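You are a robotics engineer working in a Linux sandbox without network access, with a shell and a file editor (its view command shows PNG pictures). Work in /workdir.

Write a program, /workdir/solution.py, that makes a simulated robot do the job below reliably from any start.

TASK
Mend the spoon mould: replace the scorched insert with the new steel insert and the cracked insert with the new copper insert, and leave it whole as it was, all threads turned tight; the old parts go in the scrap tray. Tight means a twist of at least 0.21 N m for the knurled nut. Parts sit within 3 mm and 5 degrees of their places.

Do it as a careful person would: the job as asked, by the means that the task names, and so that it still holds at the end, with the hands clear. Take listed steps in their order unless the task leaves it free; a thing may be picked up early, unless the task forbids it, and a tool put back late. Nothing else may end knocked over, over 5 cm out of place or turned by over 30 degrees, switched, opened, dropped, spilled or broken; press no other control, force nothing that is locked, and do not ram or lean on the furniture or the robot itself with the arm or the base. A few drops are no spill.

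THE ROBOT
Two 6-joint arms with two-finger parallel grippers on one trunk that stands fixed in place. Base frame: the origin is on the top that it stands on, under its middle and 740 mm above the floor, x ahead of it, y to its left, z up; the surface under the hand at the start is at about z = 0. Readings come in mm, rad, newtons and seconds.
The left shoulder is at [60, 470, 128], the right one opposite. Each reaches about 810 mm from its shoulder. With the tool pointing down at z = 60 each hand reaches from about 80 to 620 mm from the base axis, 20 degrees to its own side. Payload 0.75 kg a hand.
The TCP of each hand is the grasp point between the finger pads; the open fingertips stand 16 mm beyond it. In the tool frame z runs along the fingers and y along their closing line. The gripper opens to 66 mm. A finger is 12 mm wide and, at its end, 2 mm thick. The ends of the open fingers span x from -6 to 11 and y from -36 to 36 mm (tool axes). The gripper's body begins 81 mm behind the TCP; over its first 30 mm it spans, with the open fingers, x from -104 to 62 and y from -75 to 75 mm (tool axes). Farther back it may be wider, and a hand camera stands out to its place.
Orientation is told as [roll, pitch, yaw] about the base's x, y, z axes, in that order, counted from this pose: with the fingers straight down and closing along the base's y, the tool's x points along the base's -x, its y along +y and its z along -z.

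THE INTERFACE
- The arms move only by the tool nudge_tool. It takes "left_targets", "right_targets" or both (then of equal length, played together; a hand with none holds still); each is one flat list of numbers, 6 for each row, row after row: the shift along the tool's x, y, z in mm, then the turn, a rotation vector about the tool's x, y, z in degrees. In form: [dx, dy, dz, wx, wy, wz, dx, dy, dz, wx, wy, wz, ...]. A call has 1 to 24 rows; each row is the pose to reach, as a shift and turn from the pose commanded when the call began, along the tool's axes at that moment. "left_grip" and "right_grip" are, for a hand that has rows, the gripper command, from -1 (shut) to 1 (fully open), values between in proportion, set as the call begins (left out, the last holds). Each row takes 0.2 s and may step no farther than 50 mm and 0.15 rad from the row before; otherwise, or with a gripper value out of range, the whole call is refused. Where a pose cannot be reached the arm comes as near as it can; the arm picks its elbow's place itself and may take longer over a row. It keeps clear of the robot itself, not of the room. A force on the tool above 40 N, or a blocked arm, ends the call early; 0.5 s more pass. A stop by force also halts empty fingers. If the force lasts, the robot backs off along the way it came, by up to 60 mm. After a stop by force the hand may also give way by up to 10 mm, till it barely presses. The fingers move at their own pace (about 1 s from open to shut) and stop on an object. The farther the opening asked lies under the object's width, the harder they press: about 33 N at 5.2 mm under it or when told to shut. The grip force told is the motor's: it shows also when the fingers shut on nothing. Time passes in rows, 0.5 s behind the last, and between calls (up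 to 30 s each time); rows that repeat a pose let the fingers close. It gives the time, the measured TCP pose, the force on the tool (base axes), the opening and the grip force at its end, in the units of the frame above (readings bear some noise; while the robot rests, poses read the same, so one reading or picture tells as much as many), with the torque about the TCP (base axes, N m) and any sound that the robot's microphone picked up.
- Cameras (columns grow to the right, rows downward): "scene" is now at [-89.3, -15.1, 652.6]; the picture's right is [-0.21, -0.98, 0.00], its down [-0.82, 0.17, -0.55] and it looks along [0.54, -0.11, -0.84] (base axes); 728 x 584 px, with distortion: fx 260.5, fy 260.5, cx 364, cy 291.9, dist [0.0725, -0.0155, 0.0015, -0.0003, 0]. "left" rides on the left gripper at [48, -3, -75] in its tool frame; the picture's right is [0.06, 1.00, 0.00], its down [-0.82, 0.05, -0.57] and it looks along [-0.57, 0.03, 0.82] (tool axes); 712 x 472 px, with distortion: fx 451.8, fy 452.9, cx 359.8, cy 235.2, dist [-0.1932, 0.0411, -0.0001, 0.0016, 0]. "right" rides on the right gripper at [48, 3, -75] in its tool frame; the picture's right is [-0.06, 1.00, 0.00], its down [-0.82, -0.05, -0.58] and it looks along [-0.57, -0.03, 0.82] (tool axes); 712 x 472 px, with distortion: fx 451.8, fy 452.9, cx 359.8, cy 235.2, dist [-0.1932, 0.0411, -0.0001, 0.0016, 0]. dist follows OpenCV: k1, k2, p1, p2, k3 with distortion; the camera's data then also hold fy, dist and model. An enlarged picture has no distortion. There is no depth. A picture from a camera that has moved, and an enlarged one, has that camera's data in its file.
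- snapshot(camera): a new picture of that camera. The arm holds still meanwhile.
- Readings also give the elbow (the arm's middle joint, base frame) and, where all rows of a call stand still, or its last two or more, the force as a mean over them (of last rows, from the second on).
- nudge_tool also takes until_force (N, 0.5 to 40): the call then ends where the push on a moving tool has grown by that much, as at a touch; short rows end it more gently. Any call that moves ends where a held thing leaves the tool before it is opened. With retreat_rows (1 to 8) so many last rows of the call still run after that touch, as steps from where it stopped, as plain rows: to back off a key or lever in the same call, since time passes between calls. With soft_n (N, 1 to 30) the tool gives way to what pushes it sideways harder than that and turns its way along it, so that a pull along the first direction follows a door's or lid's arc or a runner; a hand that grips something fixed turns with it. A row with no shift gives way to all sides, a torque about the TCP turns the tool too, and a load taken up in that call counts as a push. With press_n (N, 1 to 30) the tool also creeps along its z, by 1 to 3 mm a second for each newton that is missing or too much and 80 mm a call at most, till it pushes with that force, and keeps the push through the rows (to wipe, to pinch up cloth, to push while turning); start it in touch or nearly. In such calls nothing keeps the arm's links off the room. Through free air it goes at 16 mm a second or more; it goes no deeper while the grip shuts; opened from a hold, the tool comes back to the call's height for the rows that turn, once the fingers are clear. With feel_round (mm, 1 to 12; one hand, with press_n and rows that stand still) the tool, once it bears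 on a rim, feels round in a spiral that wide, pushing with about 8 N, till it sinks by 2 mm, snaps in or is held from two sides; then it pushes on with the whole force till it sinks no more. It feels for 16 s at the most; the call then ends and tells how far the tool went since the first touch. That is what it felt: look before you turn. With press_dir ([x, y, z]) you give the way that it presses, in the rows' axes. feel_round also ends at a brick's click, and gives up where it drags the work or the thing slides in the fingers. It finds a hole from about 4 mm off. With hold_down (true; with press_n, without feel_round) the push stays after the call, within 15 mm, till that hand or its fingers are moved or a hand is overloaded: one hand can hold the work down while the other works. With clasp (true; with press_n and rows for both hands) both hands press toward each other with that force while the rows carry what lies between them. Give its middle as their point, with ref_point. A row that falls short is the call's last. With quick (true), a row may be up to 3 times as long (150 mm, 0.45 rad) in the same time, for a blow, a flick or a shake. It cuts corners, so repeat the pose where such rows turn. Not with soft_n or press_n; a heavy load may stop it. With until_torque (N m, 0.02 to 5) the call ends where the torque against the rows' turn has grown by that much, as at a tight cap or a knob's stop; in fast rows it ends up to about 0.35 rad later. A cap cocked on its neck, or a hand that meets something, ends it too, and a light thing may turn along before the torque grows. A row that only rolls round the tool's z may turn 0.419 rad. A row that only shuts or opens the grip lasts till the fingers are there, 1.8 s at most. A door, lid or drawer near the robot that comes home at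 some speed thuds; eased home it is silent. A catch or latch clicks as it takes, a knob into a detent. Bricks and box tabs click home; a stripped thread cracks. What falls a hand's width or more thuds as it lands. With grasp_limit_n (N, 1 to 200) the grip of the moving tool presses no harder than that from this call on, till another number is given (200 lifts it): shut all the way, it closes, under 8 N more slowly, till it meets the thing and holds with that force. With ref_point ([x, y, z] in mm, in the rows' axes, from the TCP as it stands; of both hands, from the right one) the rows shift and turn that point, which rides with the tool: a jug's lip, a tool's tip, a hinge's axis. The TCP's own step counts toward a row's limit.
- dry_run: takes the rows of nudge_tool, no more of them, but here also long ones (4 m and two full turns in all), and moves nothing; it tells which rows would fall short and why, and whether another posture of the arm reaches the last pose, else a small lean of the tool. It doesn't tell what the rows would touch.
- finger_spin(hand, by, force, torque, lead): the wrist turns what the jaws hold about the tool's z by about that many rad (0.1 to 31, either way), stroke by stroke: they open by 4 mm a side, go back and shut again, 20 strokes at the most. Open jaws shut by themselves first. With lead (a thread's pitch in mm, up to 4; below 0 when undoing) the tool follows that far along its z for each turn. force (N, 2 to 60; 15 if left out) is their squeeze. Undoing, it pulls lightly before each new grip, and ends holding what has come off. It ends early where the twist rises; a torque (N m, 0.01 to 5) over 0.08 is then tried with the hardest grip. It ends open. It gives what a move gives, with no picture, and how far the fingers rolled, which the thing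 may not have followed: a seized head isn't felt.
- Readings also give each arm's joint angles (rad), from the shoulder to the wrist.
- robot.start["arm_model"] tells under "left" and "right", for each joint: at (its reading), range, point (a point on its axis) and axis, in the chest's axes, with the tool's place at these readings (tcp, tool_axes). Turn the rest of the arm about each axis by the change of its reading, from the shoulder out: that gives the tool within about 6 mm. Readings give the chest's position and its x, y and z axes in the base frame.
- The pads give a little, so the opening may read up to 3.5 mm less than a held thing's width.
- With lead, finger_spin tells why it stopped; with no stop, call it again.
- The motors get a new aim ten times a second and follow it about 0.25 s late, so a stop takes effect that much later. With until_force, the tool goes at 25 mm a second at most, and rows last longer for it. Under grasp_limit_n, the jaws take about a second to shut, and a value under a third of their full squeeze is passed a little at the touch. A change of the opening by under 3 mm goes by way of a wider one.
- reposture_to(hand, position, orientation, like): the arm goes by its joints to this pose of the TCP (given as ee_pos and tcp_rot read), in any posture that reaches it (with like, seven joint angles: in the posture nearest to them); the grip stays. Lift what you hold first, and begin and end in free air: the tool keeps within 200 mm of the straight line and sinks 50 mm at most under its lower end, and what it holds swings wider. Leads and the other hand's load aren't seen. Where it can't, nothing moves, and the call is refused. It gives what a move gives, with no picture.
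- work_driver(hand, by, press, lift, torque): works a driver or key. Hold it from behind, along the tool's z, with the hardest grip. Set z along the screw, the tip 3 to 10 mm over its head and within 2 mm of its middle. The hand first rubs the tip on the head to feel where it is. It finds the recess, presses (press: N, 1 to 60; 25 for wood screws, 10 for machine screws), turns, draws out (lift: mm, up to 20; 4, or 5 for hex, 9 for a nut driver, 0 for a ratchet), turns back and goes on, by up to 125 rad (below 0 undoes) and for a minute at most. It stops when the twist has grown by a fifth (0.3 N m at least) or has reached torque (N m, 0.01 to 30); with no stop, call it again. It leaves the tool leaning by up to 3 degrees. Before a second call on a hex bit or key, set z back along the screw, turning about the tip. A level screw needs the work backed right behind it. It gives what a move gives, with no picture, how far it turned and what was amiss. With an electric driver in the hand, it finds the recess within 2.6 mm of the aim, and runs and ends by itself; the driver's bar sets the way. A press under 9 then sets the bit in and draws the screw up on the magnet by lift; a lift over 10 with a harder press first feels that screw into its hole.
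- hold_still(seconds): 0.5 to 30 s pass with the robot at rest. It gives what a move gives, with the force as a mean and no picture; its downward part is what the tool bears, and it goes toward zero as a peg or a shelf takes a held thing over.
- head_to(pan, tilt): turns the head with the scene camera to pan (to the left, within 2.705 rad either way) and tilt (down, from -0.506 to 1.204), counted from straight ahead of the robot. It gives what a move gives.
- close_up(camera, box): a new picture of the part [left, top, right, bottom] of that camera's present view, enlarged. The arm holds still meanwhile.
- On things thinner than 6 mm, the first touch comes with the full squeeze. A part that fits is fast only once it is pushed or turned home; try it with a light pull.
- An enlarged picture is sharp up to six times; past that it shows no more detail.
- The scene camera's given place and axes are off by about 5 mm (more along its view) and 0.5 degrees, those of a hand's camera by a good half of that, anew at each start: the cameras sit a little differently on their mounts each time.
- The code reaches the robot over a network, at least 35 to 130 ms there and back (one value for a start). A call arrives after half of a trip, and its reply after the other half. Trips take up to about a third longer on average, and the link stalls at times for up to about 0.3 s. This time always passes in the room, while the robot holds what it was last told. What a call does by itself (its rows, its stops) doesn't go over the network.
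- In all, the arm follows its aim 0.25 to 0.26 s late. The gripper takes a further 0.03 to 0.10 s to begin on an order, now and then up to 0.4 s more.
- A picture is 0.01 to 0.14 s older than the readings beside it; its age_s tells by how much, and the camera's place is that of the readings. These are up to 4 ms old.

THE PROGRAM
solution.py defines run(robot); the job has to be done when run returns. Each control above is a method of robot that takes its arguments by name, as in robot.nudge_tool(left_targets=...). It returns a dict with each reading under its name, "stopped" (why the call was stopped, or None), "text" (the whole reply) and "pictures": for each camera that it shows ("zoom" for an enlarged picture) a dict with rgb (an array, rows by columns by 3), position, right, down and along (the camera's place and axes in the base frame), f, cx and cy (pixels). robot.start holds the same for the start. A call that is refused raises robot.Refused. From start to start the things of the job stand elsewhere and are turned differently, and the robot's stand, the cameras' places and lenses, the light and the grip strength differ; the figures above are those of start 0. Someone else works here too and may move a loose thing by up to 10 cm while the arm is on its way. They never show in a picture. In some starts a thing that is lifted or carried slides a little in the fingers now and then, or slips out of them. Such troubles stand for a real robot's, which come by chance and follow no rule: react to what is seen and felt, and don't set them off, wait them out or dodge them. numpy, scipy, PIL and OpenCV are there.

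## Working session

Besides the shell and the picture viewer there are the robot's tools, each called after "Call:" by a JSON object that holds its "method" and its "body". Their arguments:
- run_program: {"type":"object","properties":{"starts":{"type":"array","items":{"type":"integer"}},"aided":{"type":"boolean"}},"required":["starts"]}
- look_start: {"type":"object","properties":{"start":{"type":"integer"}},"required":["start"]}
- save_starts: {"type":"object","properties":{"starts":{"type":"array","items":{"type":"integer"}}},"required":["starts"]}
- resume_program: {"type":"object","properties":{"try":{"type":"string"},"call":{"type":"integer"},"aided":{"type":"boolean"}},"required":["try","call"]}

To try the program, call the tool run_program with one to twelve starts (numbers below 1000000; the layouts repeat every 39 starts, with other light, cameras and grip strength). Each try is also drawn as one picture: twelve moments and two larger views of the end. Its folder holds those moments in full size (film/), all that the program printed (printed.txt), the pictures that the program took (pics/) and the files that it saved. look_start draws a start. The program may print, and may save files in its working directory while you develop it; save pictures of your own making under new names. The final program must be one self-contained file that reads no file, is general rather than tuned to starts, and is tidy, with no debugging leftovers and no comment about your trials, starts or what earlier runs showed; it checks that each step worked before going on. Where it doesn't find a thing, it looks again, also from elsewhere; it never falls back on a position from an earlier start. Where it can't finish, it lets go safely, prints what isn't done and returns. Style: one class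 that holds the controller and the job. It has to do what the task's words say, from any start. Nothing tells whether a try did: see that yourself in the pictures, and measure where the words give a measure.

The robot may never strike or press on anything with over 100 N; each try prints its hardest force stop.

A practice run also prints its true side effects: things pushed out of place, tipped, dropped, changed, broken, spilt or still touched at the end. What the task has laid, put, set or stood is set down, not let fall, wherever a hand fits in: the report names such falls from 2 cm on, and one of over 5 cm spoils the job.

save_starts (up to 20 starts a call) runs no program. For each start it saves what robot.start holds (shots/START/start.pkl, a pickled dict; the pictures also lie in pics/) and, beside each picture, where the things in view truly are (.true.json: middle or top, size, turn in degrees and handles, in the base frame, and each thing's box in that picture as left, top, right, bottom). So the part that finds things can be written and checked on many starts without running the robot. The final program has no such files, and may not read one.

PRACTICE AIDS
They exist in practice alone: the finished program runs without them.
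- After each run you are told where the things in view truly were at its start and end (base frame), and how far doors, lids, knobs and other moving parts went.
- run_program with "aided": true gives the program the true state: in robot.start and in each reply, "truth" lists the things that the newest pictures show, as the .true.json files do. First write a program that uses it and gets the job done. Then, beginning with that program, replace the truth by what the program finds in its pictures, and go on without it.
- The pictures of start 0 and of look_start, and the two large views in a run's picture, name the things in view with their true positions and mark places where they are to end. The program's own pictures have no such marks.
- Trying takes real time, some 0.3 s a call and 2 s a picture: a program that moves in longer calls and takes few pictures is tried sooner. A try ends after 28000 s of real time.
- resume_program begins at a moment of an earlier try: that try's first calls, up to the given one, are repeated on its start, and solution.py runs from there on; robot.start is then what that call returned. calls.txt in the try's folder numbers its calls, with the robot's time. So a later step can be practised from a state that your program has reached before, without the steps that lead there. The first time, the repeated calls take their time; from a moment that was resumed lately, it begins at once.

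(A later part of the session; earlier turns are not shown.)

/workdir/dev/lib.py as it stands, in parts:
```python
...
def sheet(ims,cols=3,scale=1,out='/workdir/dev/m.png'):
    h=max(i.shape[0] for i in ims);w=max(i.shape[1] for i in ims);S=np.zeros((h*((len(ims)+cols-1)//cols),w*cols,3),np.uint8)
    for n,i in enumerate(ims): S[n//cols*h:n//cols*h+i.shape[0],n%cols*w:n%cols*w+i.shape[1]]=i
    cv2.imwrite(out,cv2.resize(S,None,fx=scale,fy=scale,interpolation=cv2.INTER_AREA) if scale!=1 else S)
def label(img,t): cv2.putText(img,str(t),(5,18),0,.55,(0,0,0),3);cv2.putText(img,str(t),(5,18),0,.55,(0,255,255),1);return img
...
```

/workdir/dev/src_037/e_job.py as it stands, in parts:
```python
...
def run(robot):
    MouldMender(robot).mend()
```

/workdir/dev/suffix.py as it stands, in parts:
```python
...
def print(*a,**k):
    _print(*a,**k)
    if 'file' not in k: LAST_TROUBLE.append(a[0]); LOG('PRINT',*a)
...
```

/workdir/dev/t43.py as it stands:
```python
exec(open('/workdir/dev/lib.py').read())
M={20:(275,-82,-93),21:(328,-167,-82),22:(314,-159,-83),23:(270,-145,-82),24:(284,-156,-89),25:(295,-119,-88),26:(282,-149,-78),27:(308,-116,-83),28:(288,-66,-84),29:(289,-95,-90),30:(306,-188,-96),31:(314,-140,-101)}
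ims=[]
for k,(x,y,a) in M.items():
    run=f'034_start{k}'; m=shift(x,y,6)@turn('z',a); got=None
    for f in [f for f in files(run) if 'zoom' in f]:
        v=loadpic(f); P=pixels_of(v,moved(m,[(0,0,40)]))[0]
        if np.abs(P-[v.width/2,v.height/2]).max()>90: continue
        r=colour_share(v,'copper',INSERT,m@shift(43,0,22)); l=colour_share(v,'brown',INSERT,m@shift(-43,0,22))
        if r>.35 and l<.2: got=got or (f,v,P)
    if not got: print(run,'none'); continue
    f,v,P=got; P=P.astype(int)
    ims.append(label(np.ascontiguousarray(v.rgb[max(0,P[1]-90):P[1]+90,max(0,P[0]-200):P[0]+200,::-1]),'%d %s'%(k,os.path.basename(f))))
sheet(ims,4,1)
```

View /workdir/runs/037_start38/film.png

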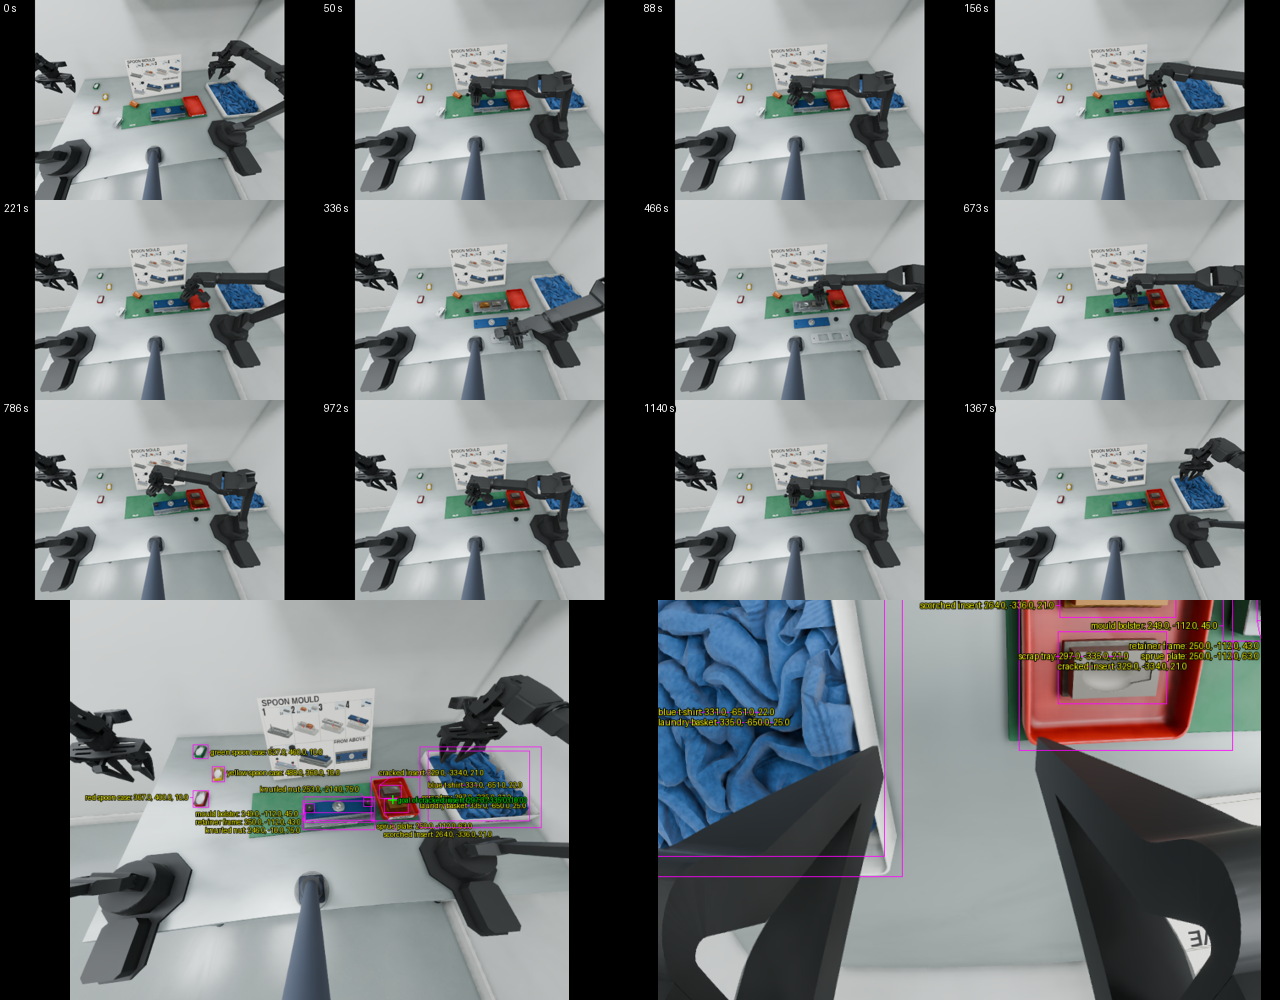

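```bash
cd /workdir && sed -e "s/^M=.*/M={32:(322,-177,-100),33:(276,-151,-88),34:(290,-173,-92),35:(327,-68,-88),36:(297,-112,-88),37:(293,-154,-80),38:(255,-123,-90),200:(300,-137,-85),209:(317,-109,-87),213:(294,-77,-99),225:(306,-187,-96),237:(318,-105,-82)}/" -e "s/034_start/037_start/" dev/t43.py > dev/t48.py && python dev/t48.py && cp dev/m.png dev/m37.png; python - <<'E'
L=[l.split() for l in open('/workdir/runs/037_start38/calls.txt')]
print([ (int(l[0]),float(l[1]),l[3][:4]) for l in L if 700<float(l[1])<1060 and l[3]!='nudge_tool'])
E
ls runs/037_start38/pics/*.png | sed 's/.*\///' | sort -n | tr '\n' ' '
```

```text
[(543, 700.8, 'snap'), (545, 704.6, 'snap'), (550, 708.8, 'snap'), (556, 713.4, 'snap'), (563, 718.4, 'snap'), (567, 721.1, 'snap'), (574, 726.1, 'snap'), (578, 728.7, 'snap'), (586, 734.8, 'snap'), (591, 738.3, 'snap'), (596, 741.6, 'snap'), (606, 749.9, 'snap'), (609, 751.6, 'snap'), (614, 756.1, 'snap'), (619, 763.1, 'clos'), (620, 763.4, 'clos'), (621, 763.7, 'clos'), (622, 764.0, 'clos'), (623, 764.2, 'clos'), (624, 764.7, 'clos'), (626, 769.6, 'snap'), (628, 772.3, 'snap'), (638, 786.4, 'repo'), (641, 796.2, 'clos'), (642, 796.5, 'clos'), (643, 796.9, 'clos'), (644, 797.3, 'clos'), (645, 797.5, 'clos'), (646, 798.1, 'clos'), (648, 803.0, 'snap'), (650, 805.8, 'snap'), (664, 820.7, 'snap'), (668, 834.9, 'snap'), (673, 839.3, 'snap'), (679, 843.9, 'snap'), (684, 847.2, 'snap'), (688, 850.2, 'snap'), (694, 854.6, 'snap'), (701, 860.2, 'snap'), (707, 864.6, 'snap'), (716, 872.1, 'snap'), (721, 875.5, 'snap'), (733, 886.0, 'snap'), (740, 891.0, 'snap'), (750, 899.4, 'snap'), (756, 903.7, 'snap'), (762, 908.0, 'snap'), (765, 910.3, 'snap'), (770, 914.6, 'snap'), (775, 921.7, 'clos'), (776, 921.9, 'clos'), (777, 922.2, 'clos'), (778, 922.5, 'clos'),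 (779, 922.8, 'clos'), (780, 923.2, 'clos'), (782, 928.0, 'snap'), (784, 930.5, 'snap'), (795, 944.0, 'repo'), (797, 948.5, 'clos'), (798, 948.8, 'clos'), (799, 949.1, 'clos'), (800, 949.5, 'clos'), (801, 949.8, 'clos'), (802, 950.2, 'clos'), (804, 955.1, 'snap'), (806, 957.7, 'snap'), (824, 977.0, 'snap'), (828, 991.2, 'snap'), (832, 994.5, 'snap'), (851, 1011.4, 'snap'), (854, 1013.1, 'snap'), (859, 1017.4, 'snap'), (862, 1025.4, 'snap'), (864, 1027.7, 'snap'), (871, 1034.0, 'snap'), (873, 1038.2, 'snap'), (876, 1040.5, 'snap'), (883, 1046.2, 'snap'), (887, 1048.7, 'snap'), (892, 1053.2, 'snap')]
000_left.png 000_right.png 000_scene.png 003_left.png 007_right.png 009_scene.png 010_zoom.png 011_zoom.png 012_zoom.png 013_zoom.png 014_zoom.png 015_zoom.png 016_zoom.png 017_zoom.png 018_zoom.png 020_zoom.png 021_zoom.png 022_zoom.png 023_zoom.png 026_left.png 030_right.png 034_right.png 036_right.png 097_right.png 109_right.png 113_right.png 115_right.png 164_right.png 175_right.png 178_zoom.png 179_zoom.png 181_zoom.png 182_zoom.png 183_zoom.png 185_right.png 187_right.png 206_right.png 217_right.png 220_zoom.png 221_zoom.png 222_zoom.png 223_zoom.png 225_zoom.png 226_zoom.png 228_right.png 230_right.png 250_right.png 261_right.png 264_zoom.png 266_right.png 268_right.png 282_right.png 284_right.png 295_right.png 298_left.png 300_left.png 311_left.png 314_left.png 324_left.png 330_right.png 332_right.png 348_right.png 350_right.png 354_right.png 361_right.png 363_right.png 368_right.png 370_right.png 373_right.png 382_right.png 384_right.png 393_right.png 398_left.png 400_left.png 413_left.png 417_left.png 426_left.png 430_right.png 432_right.png 450_right.png 453_right.png 455_right.png 461_right.png 464_right.png 470_right.png 472_zoom.png 473_zoom.png 474_zoom.png 475_zoom.png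 476_zoom.png 478_right.png 480_right.png 487_right.png 489_right.png 490_zoom.png 493_right.png 494_zoom.png 508_right.png 511_right.png 522_right.png 527_right.png 530_zoom.png 531_zoom.png 533_right.png 535_right.png 547_right.png 549_right.png 550_zoom.png 554_right.png 555_zoom.png 561_right.png 565_right.png 573_right.png 578_right.png 581_right.png 583_right.png 591_right.png 593_right.png 599_right.png 605_right.png 612_right.png 616_right.png 623_right.png 627_right.png 635_right.png 640_right.png 645_right.png 656_right.png 659_right.png 664_right.png 669_zoom.png 670_zoom.png 671_zoom.png 672_zoom.png 673_zoom.png 674_zoom.png 676_right.png 678_right.png 692_zoom.png 693_zoom.png 694_zoom.png 695_zoom.png 696_zoom.png 697_zoom.png 699_right.png 701_right.png 715_right.png 720_right.png 725_right.png 731_right.png 736_right.png 740_right.png 746_right.png 753_right.png 759_right.png 768_right.png 773_right.png 786_right.png 793_right.png 803_right.png 809_right.png 815_right.png 818_right.png 823_right.png 829_zoom.png 830_zoom.png 831_zoom.png 832_zoom.png 833_zoom.png 834_zoom.png 836_right.png 838_right.png 851_zoom.png 852_zoom.png 853_zoom.png 854_zoom.png 855_zoom.png 856_zoom.png 858_right.png 860_right.png 879_right.png 883_right.png 887_right.png 906_right.png 909_right.png 914_right.png 918_right.png 920_right.png 927_right.png 929_right.png 932_right.png 939_right.png 943_right.png 948_right.png 951_right.png 953_right.png 993_right.png 996_right.png 998_right.png 1033_right.png 1035_right.png 1037_right.png 1053_right.png 1057_right.png 1059_right.png 1108_right.png 1112_right.png 1114_right.png 1131_right.png 1133_zoom.png 1134_zoom.png 1135_zoom.png 1136_zoom.png 1137_zoom.png 
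```

View /workdir/dev/m37.png

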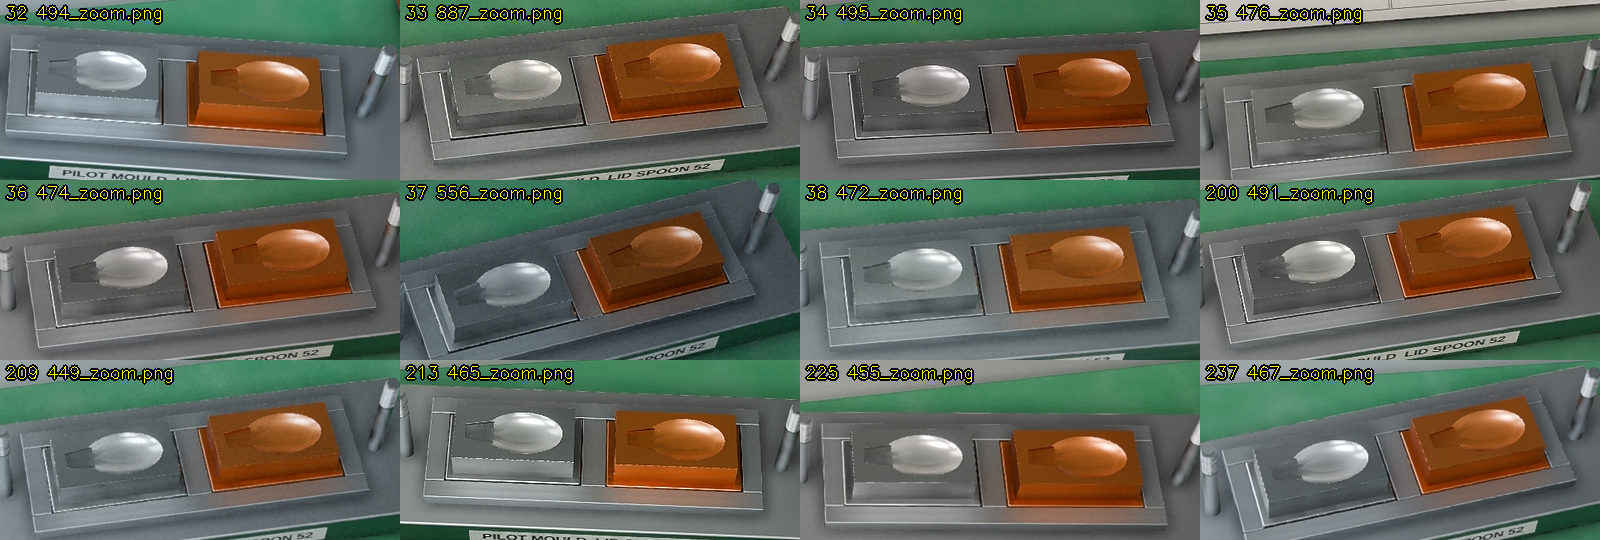

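```bash
cd /workdir && python - <<'E'
exec(open('/workdir/dev/lib.py').read())
def im(run,n):
    f=glob.glob(f'/workdir/runs/{run}/pics/{n:03d}_*.png')[0]; i=cv2.imread(f); i=cv2.resize(i,(712,472)) if i.shape[1]!=712 else i
    return label(i,run[4:]+' '+os.path.basename(f))
sheet([im('037_start38',n) for n in (593,599,656,659,664,678,715,818,823,838,909,914)],3,.7,'/workdir/dev/m38.png')
E
python - <<'E'
import glob,os
for r in ('037_start33','037_start225'):
    print(r,' '.join(sorted((os.path.basename(f)[:-4] for f in glob.glob(f'/workdir/runs/{r}/pics/*.png')),key=lambda s:int(s.split('_')[0]))).replace('_right','r').replace('_left','l').replace('_zoom','z'))
E
```

```text
037_start33 000_scene 000l 000r 003l 007r 009_scene 010z 011z 012z 013z 014z 015z 016z 017z 019z 020z 021z 022z 024z 025z 028l 032r 036r 038r 099r 110r 114r 116r 171r 182r 185z 186z 187z 188z 189z 192r 194r 219z 220z 221z 222z 224z 225z 226z 227z 228z 229z 230z 232r 249z 250z 252z 253z 255r 271z 272z 274z 275z 277r 292z 293z 295z 296z 298r 312z 313z 315z 316z 318r 332z 333z 335z 336z 338r 355z 356z 357z 358z 359z 360z 361z 363z 364z 365z 366z 367z 368z 369z 371r 385z 386z 388z 389z 391r 405z 406z 408z 409z 411r 425z 426z 428z 429z 431r 445z 446z 448z 449z 451r 465z 466z 468z 469z 471r 488z 489z 490z 491z 492z 493z 494z 496z 497z 498z 499z 500z 501z 502z 504r 518z 519z 521z 522z 524l 526l 554z 555z 556z 557z 558z 559z 560z 561z 562z 563z 564z 566l 568l 589l 593l 605z 606z 608z 609z 611r 613r 631r 641r 644z 645z 646z 647z 648z 649z 651r 653r 672r 682r 685z 687r 689r 702r 704r 713r 718l 720l 729l 731l 740l 745r 747r 761r 763r 766r 772r 774r 780r 782r 784r 794r 796r 805r 809l 811l 822l 825l 835l 841r 843r 859r 861r 865r 878r 880r 885r 887z 888z 890r 892r 900r 902r 903z 907r 908z 916r 919r 929r 934r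 936z 937z 939r 941r 951r 953r 954z 956r 957z 963r 966r 974r 979r 982r 985r 993r 995r 998r 1006r 1011r 1020r 1026r 1032r 1037r 1043r 1054r 1063r 1066r 1071r 1075r 1078r 1089r 1092r 1095r 1104r 1107r 1112r 1115r 1117r 1160r 1163r 1165r 1203r 1205r 1207r 1228r 1231r 1233r 1282r 1285r 1287r 1306r 1308z 1309z 1310z 1311z 1312z
037_start225 000_scene 000l 000r 003l 007r 009_scene 010z 011z 012z 013z 014z 015z 016z 017z 018z 020z 021z 022z 023z 026l 030r 034r 036r 095r 107r 111r 113r 178r 188r 190z 191z 192z 193z 195z 197r 199r 217r 228r 231z 232z 233z 234z 235z 236z 238r 241r 261r 270r 273z 276r 278r 293r 296r 305r 307r 309r 322r 324r 328r 336r 339r 345r 347r 349r 361r 363r 374r 377l 379l 396l 398l 408l 413r 415r 432r 436r 439r 446r 448r 453r 455z 456z 458r 461r 466z 467z 468z 469z 471z 472z 473z 474z 475z 476z 477z 478z 479z 480z 482r 484r 492r 494r 501z 502z 504z 505z 506z 507z 508z 509z 510z 511z 512r 515r 524r 526r 528r 537r 540r 541z 544r 545z 558r 561r 564r 574r 575z 582r 585r 598r 603r 605z 606z 608r 610r 619r 621r 622z 626r 627z 641r 644r 648r 661r 662z 671r 674r 677r 690r 691z 699r 702r 706r 716r 717z 727r 730r 739r 744r 747r 749r 758r 760r 764r 770r 773r 778r 781r 783r 791r 794r 797r 802r 805r 810r 813r 815r 860r 863r 865r 910r 912r 914r 938r 941r 944r 988r 991r 994r 1012r 1014z 1015z 1016z 1017z 1018z
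```

View /workdir/dev/m38.png

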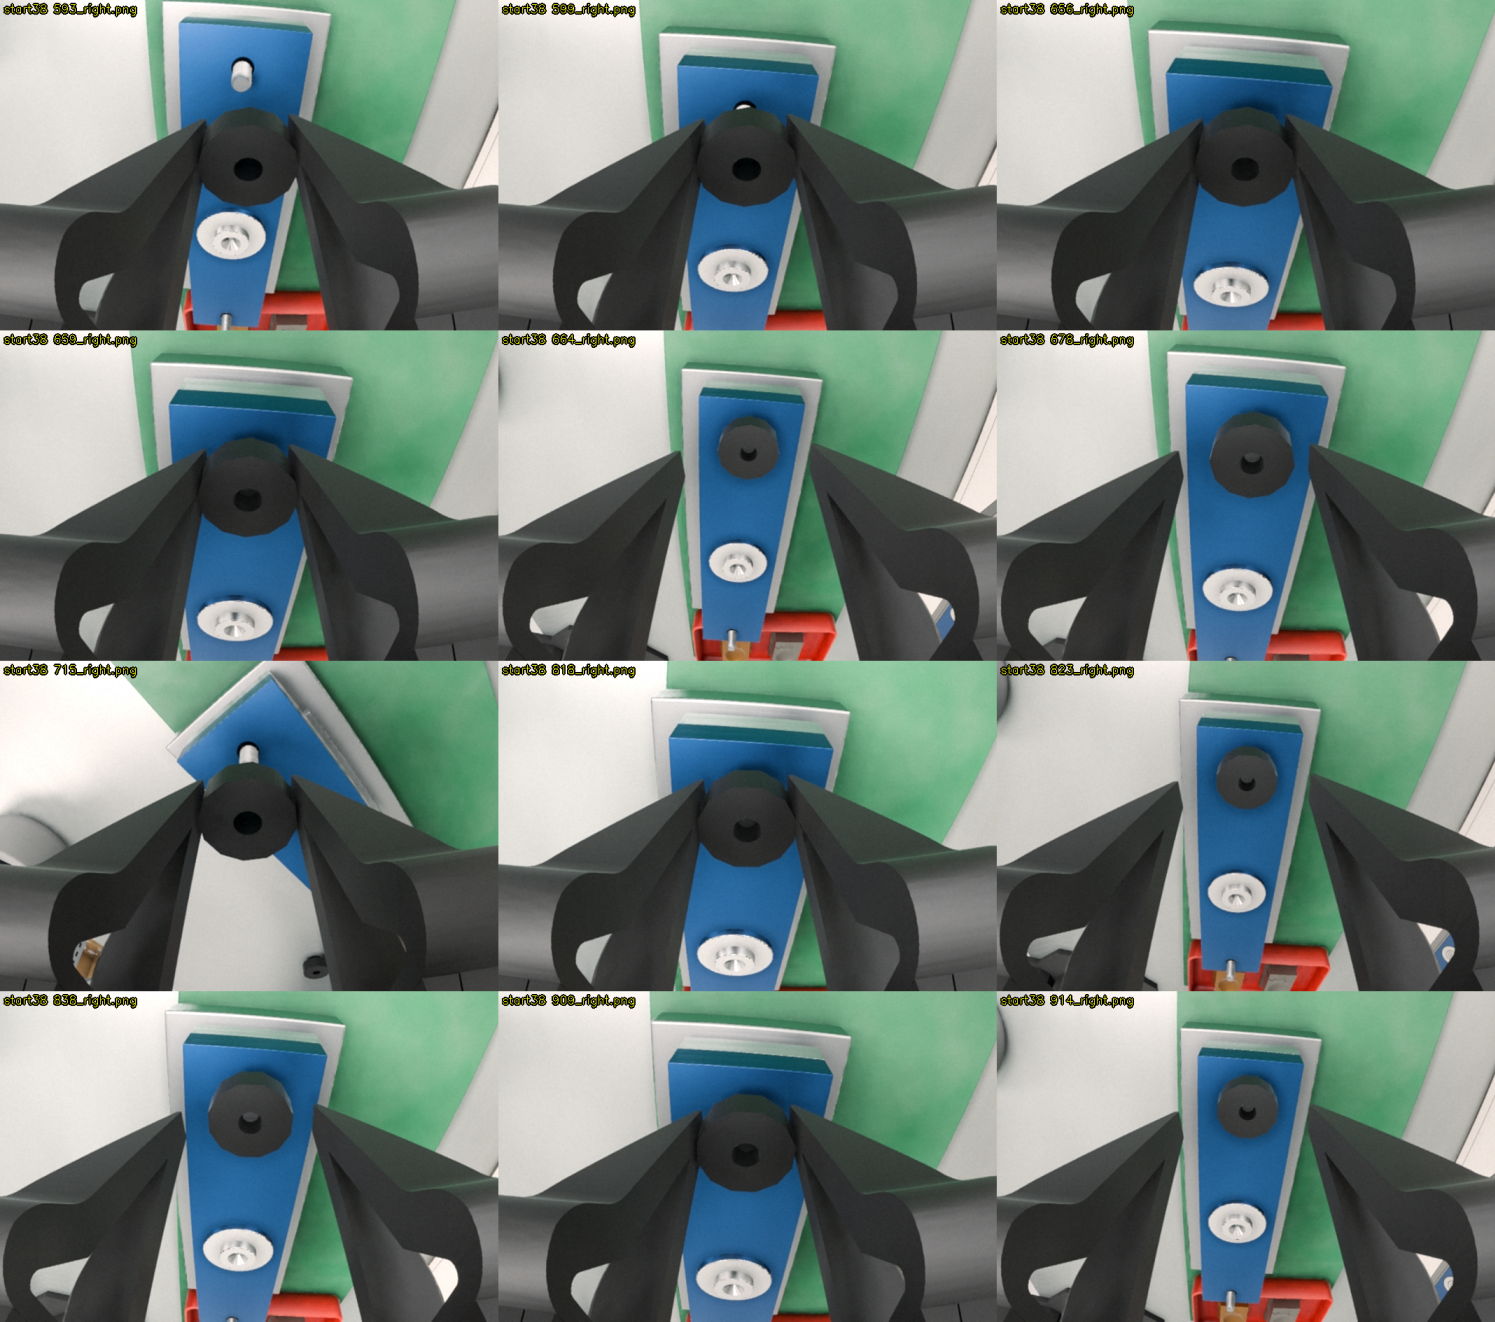

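View /workdir/runs/037_start33/film.png

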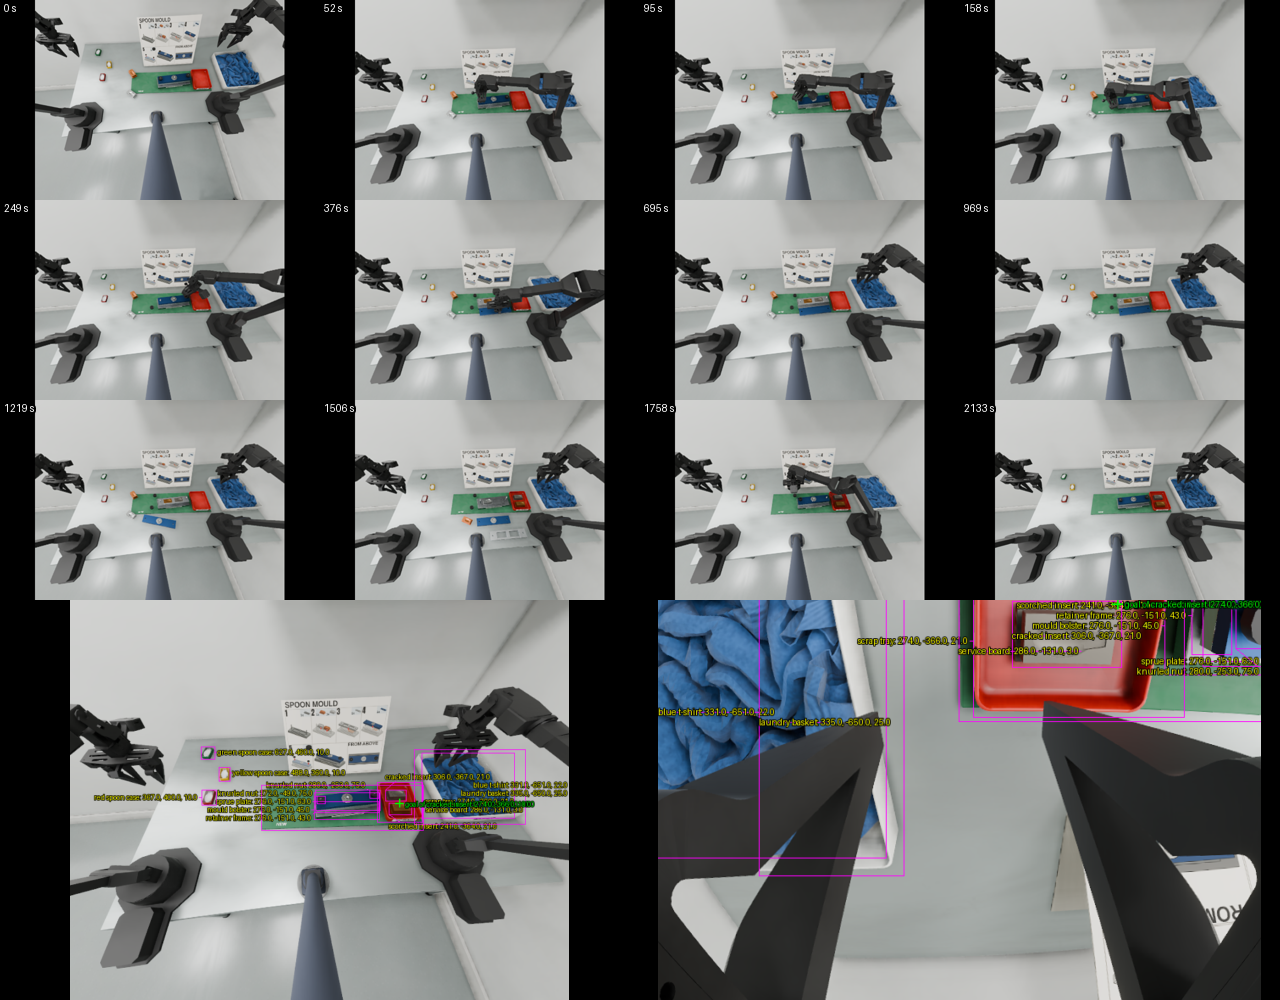

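```bash
cd /workdir && python - <<'E'
exec(open('/workdir/dev/lib.py').read())
def im(run,n):
    f=glob.glob(f'/workdir/runs/{run}/pics/{n:03d}_*.png')[0]; i=cv2.imread(f); i=cv2.resize(i,(712,472)) if i.shape[1]!=712 else i
    return label(i,run[4:]+' '+os.path.basename(f))
sheet([im('037_start225',n) for n in (458,461,482,492,494,501)]+[im('037_start33',n) for n in (219,312,1308)],3,.62,'/workdir/dev/m225.png')
E
cmp solution.py runs/037_start237/solution.py && echo "solution.py is the file that was run"; python dev/lint.py; grep -nE "open\(|pickle|truth|import " solution.py; grep -n "#" solution.py | grep -v -- '-----' | cut -c1-130; grep -l "not tight" runs/037_*/printed.txt
```

```text
solution.py is the file that was run
unused top []
unused methods ['__init__']
unknown self set()
unused fields []
2074 lines ['print(', 'print(', 'print(', 'print(', 'print(', 'print(', 'print(', 'print(', 'print(', 'print(']
7:from types import SimpleNamespace
9:import cv2
10:import numpy as np
11:from scipy.spatial.transform import Rotation
747:INSERT_LEAD = 0.8  # along its pocket, a held insert looks this much nearer the hand's camera than it is
```

View /workdir/dev/m225.png

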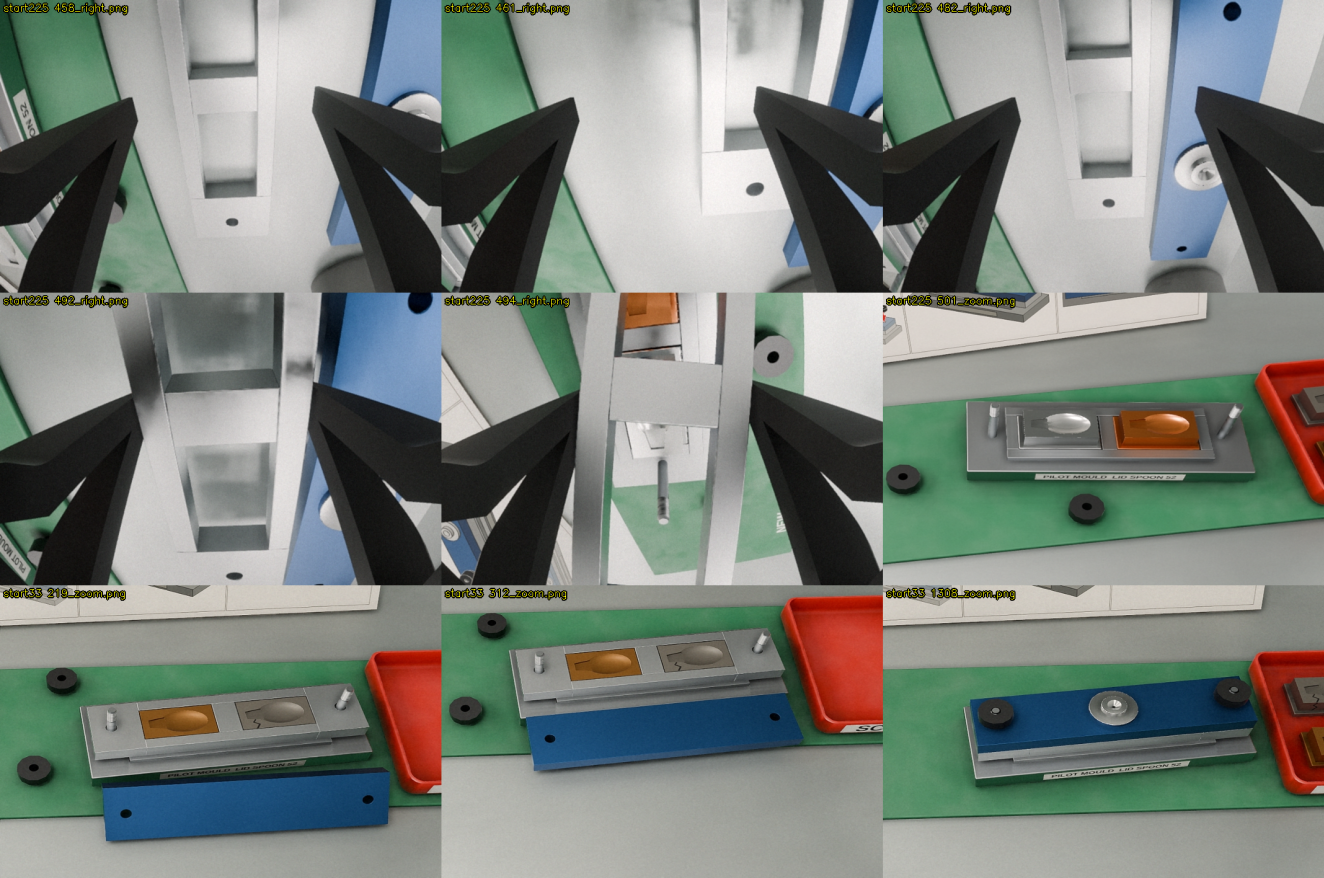

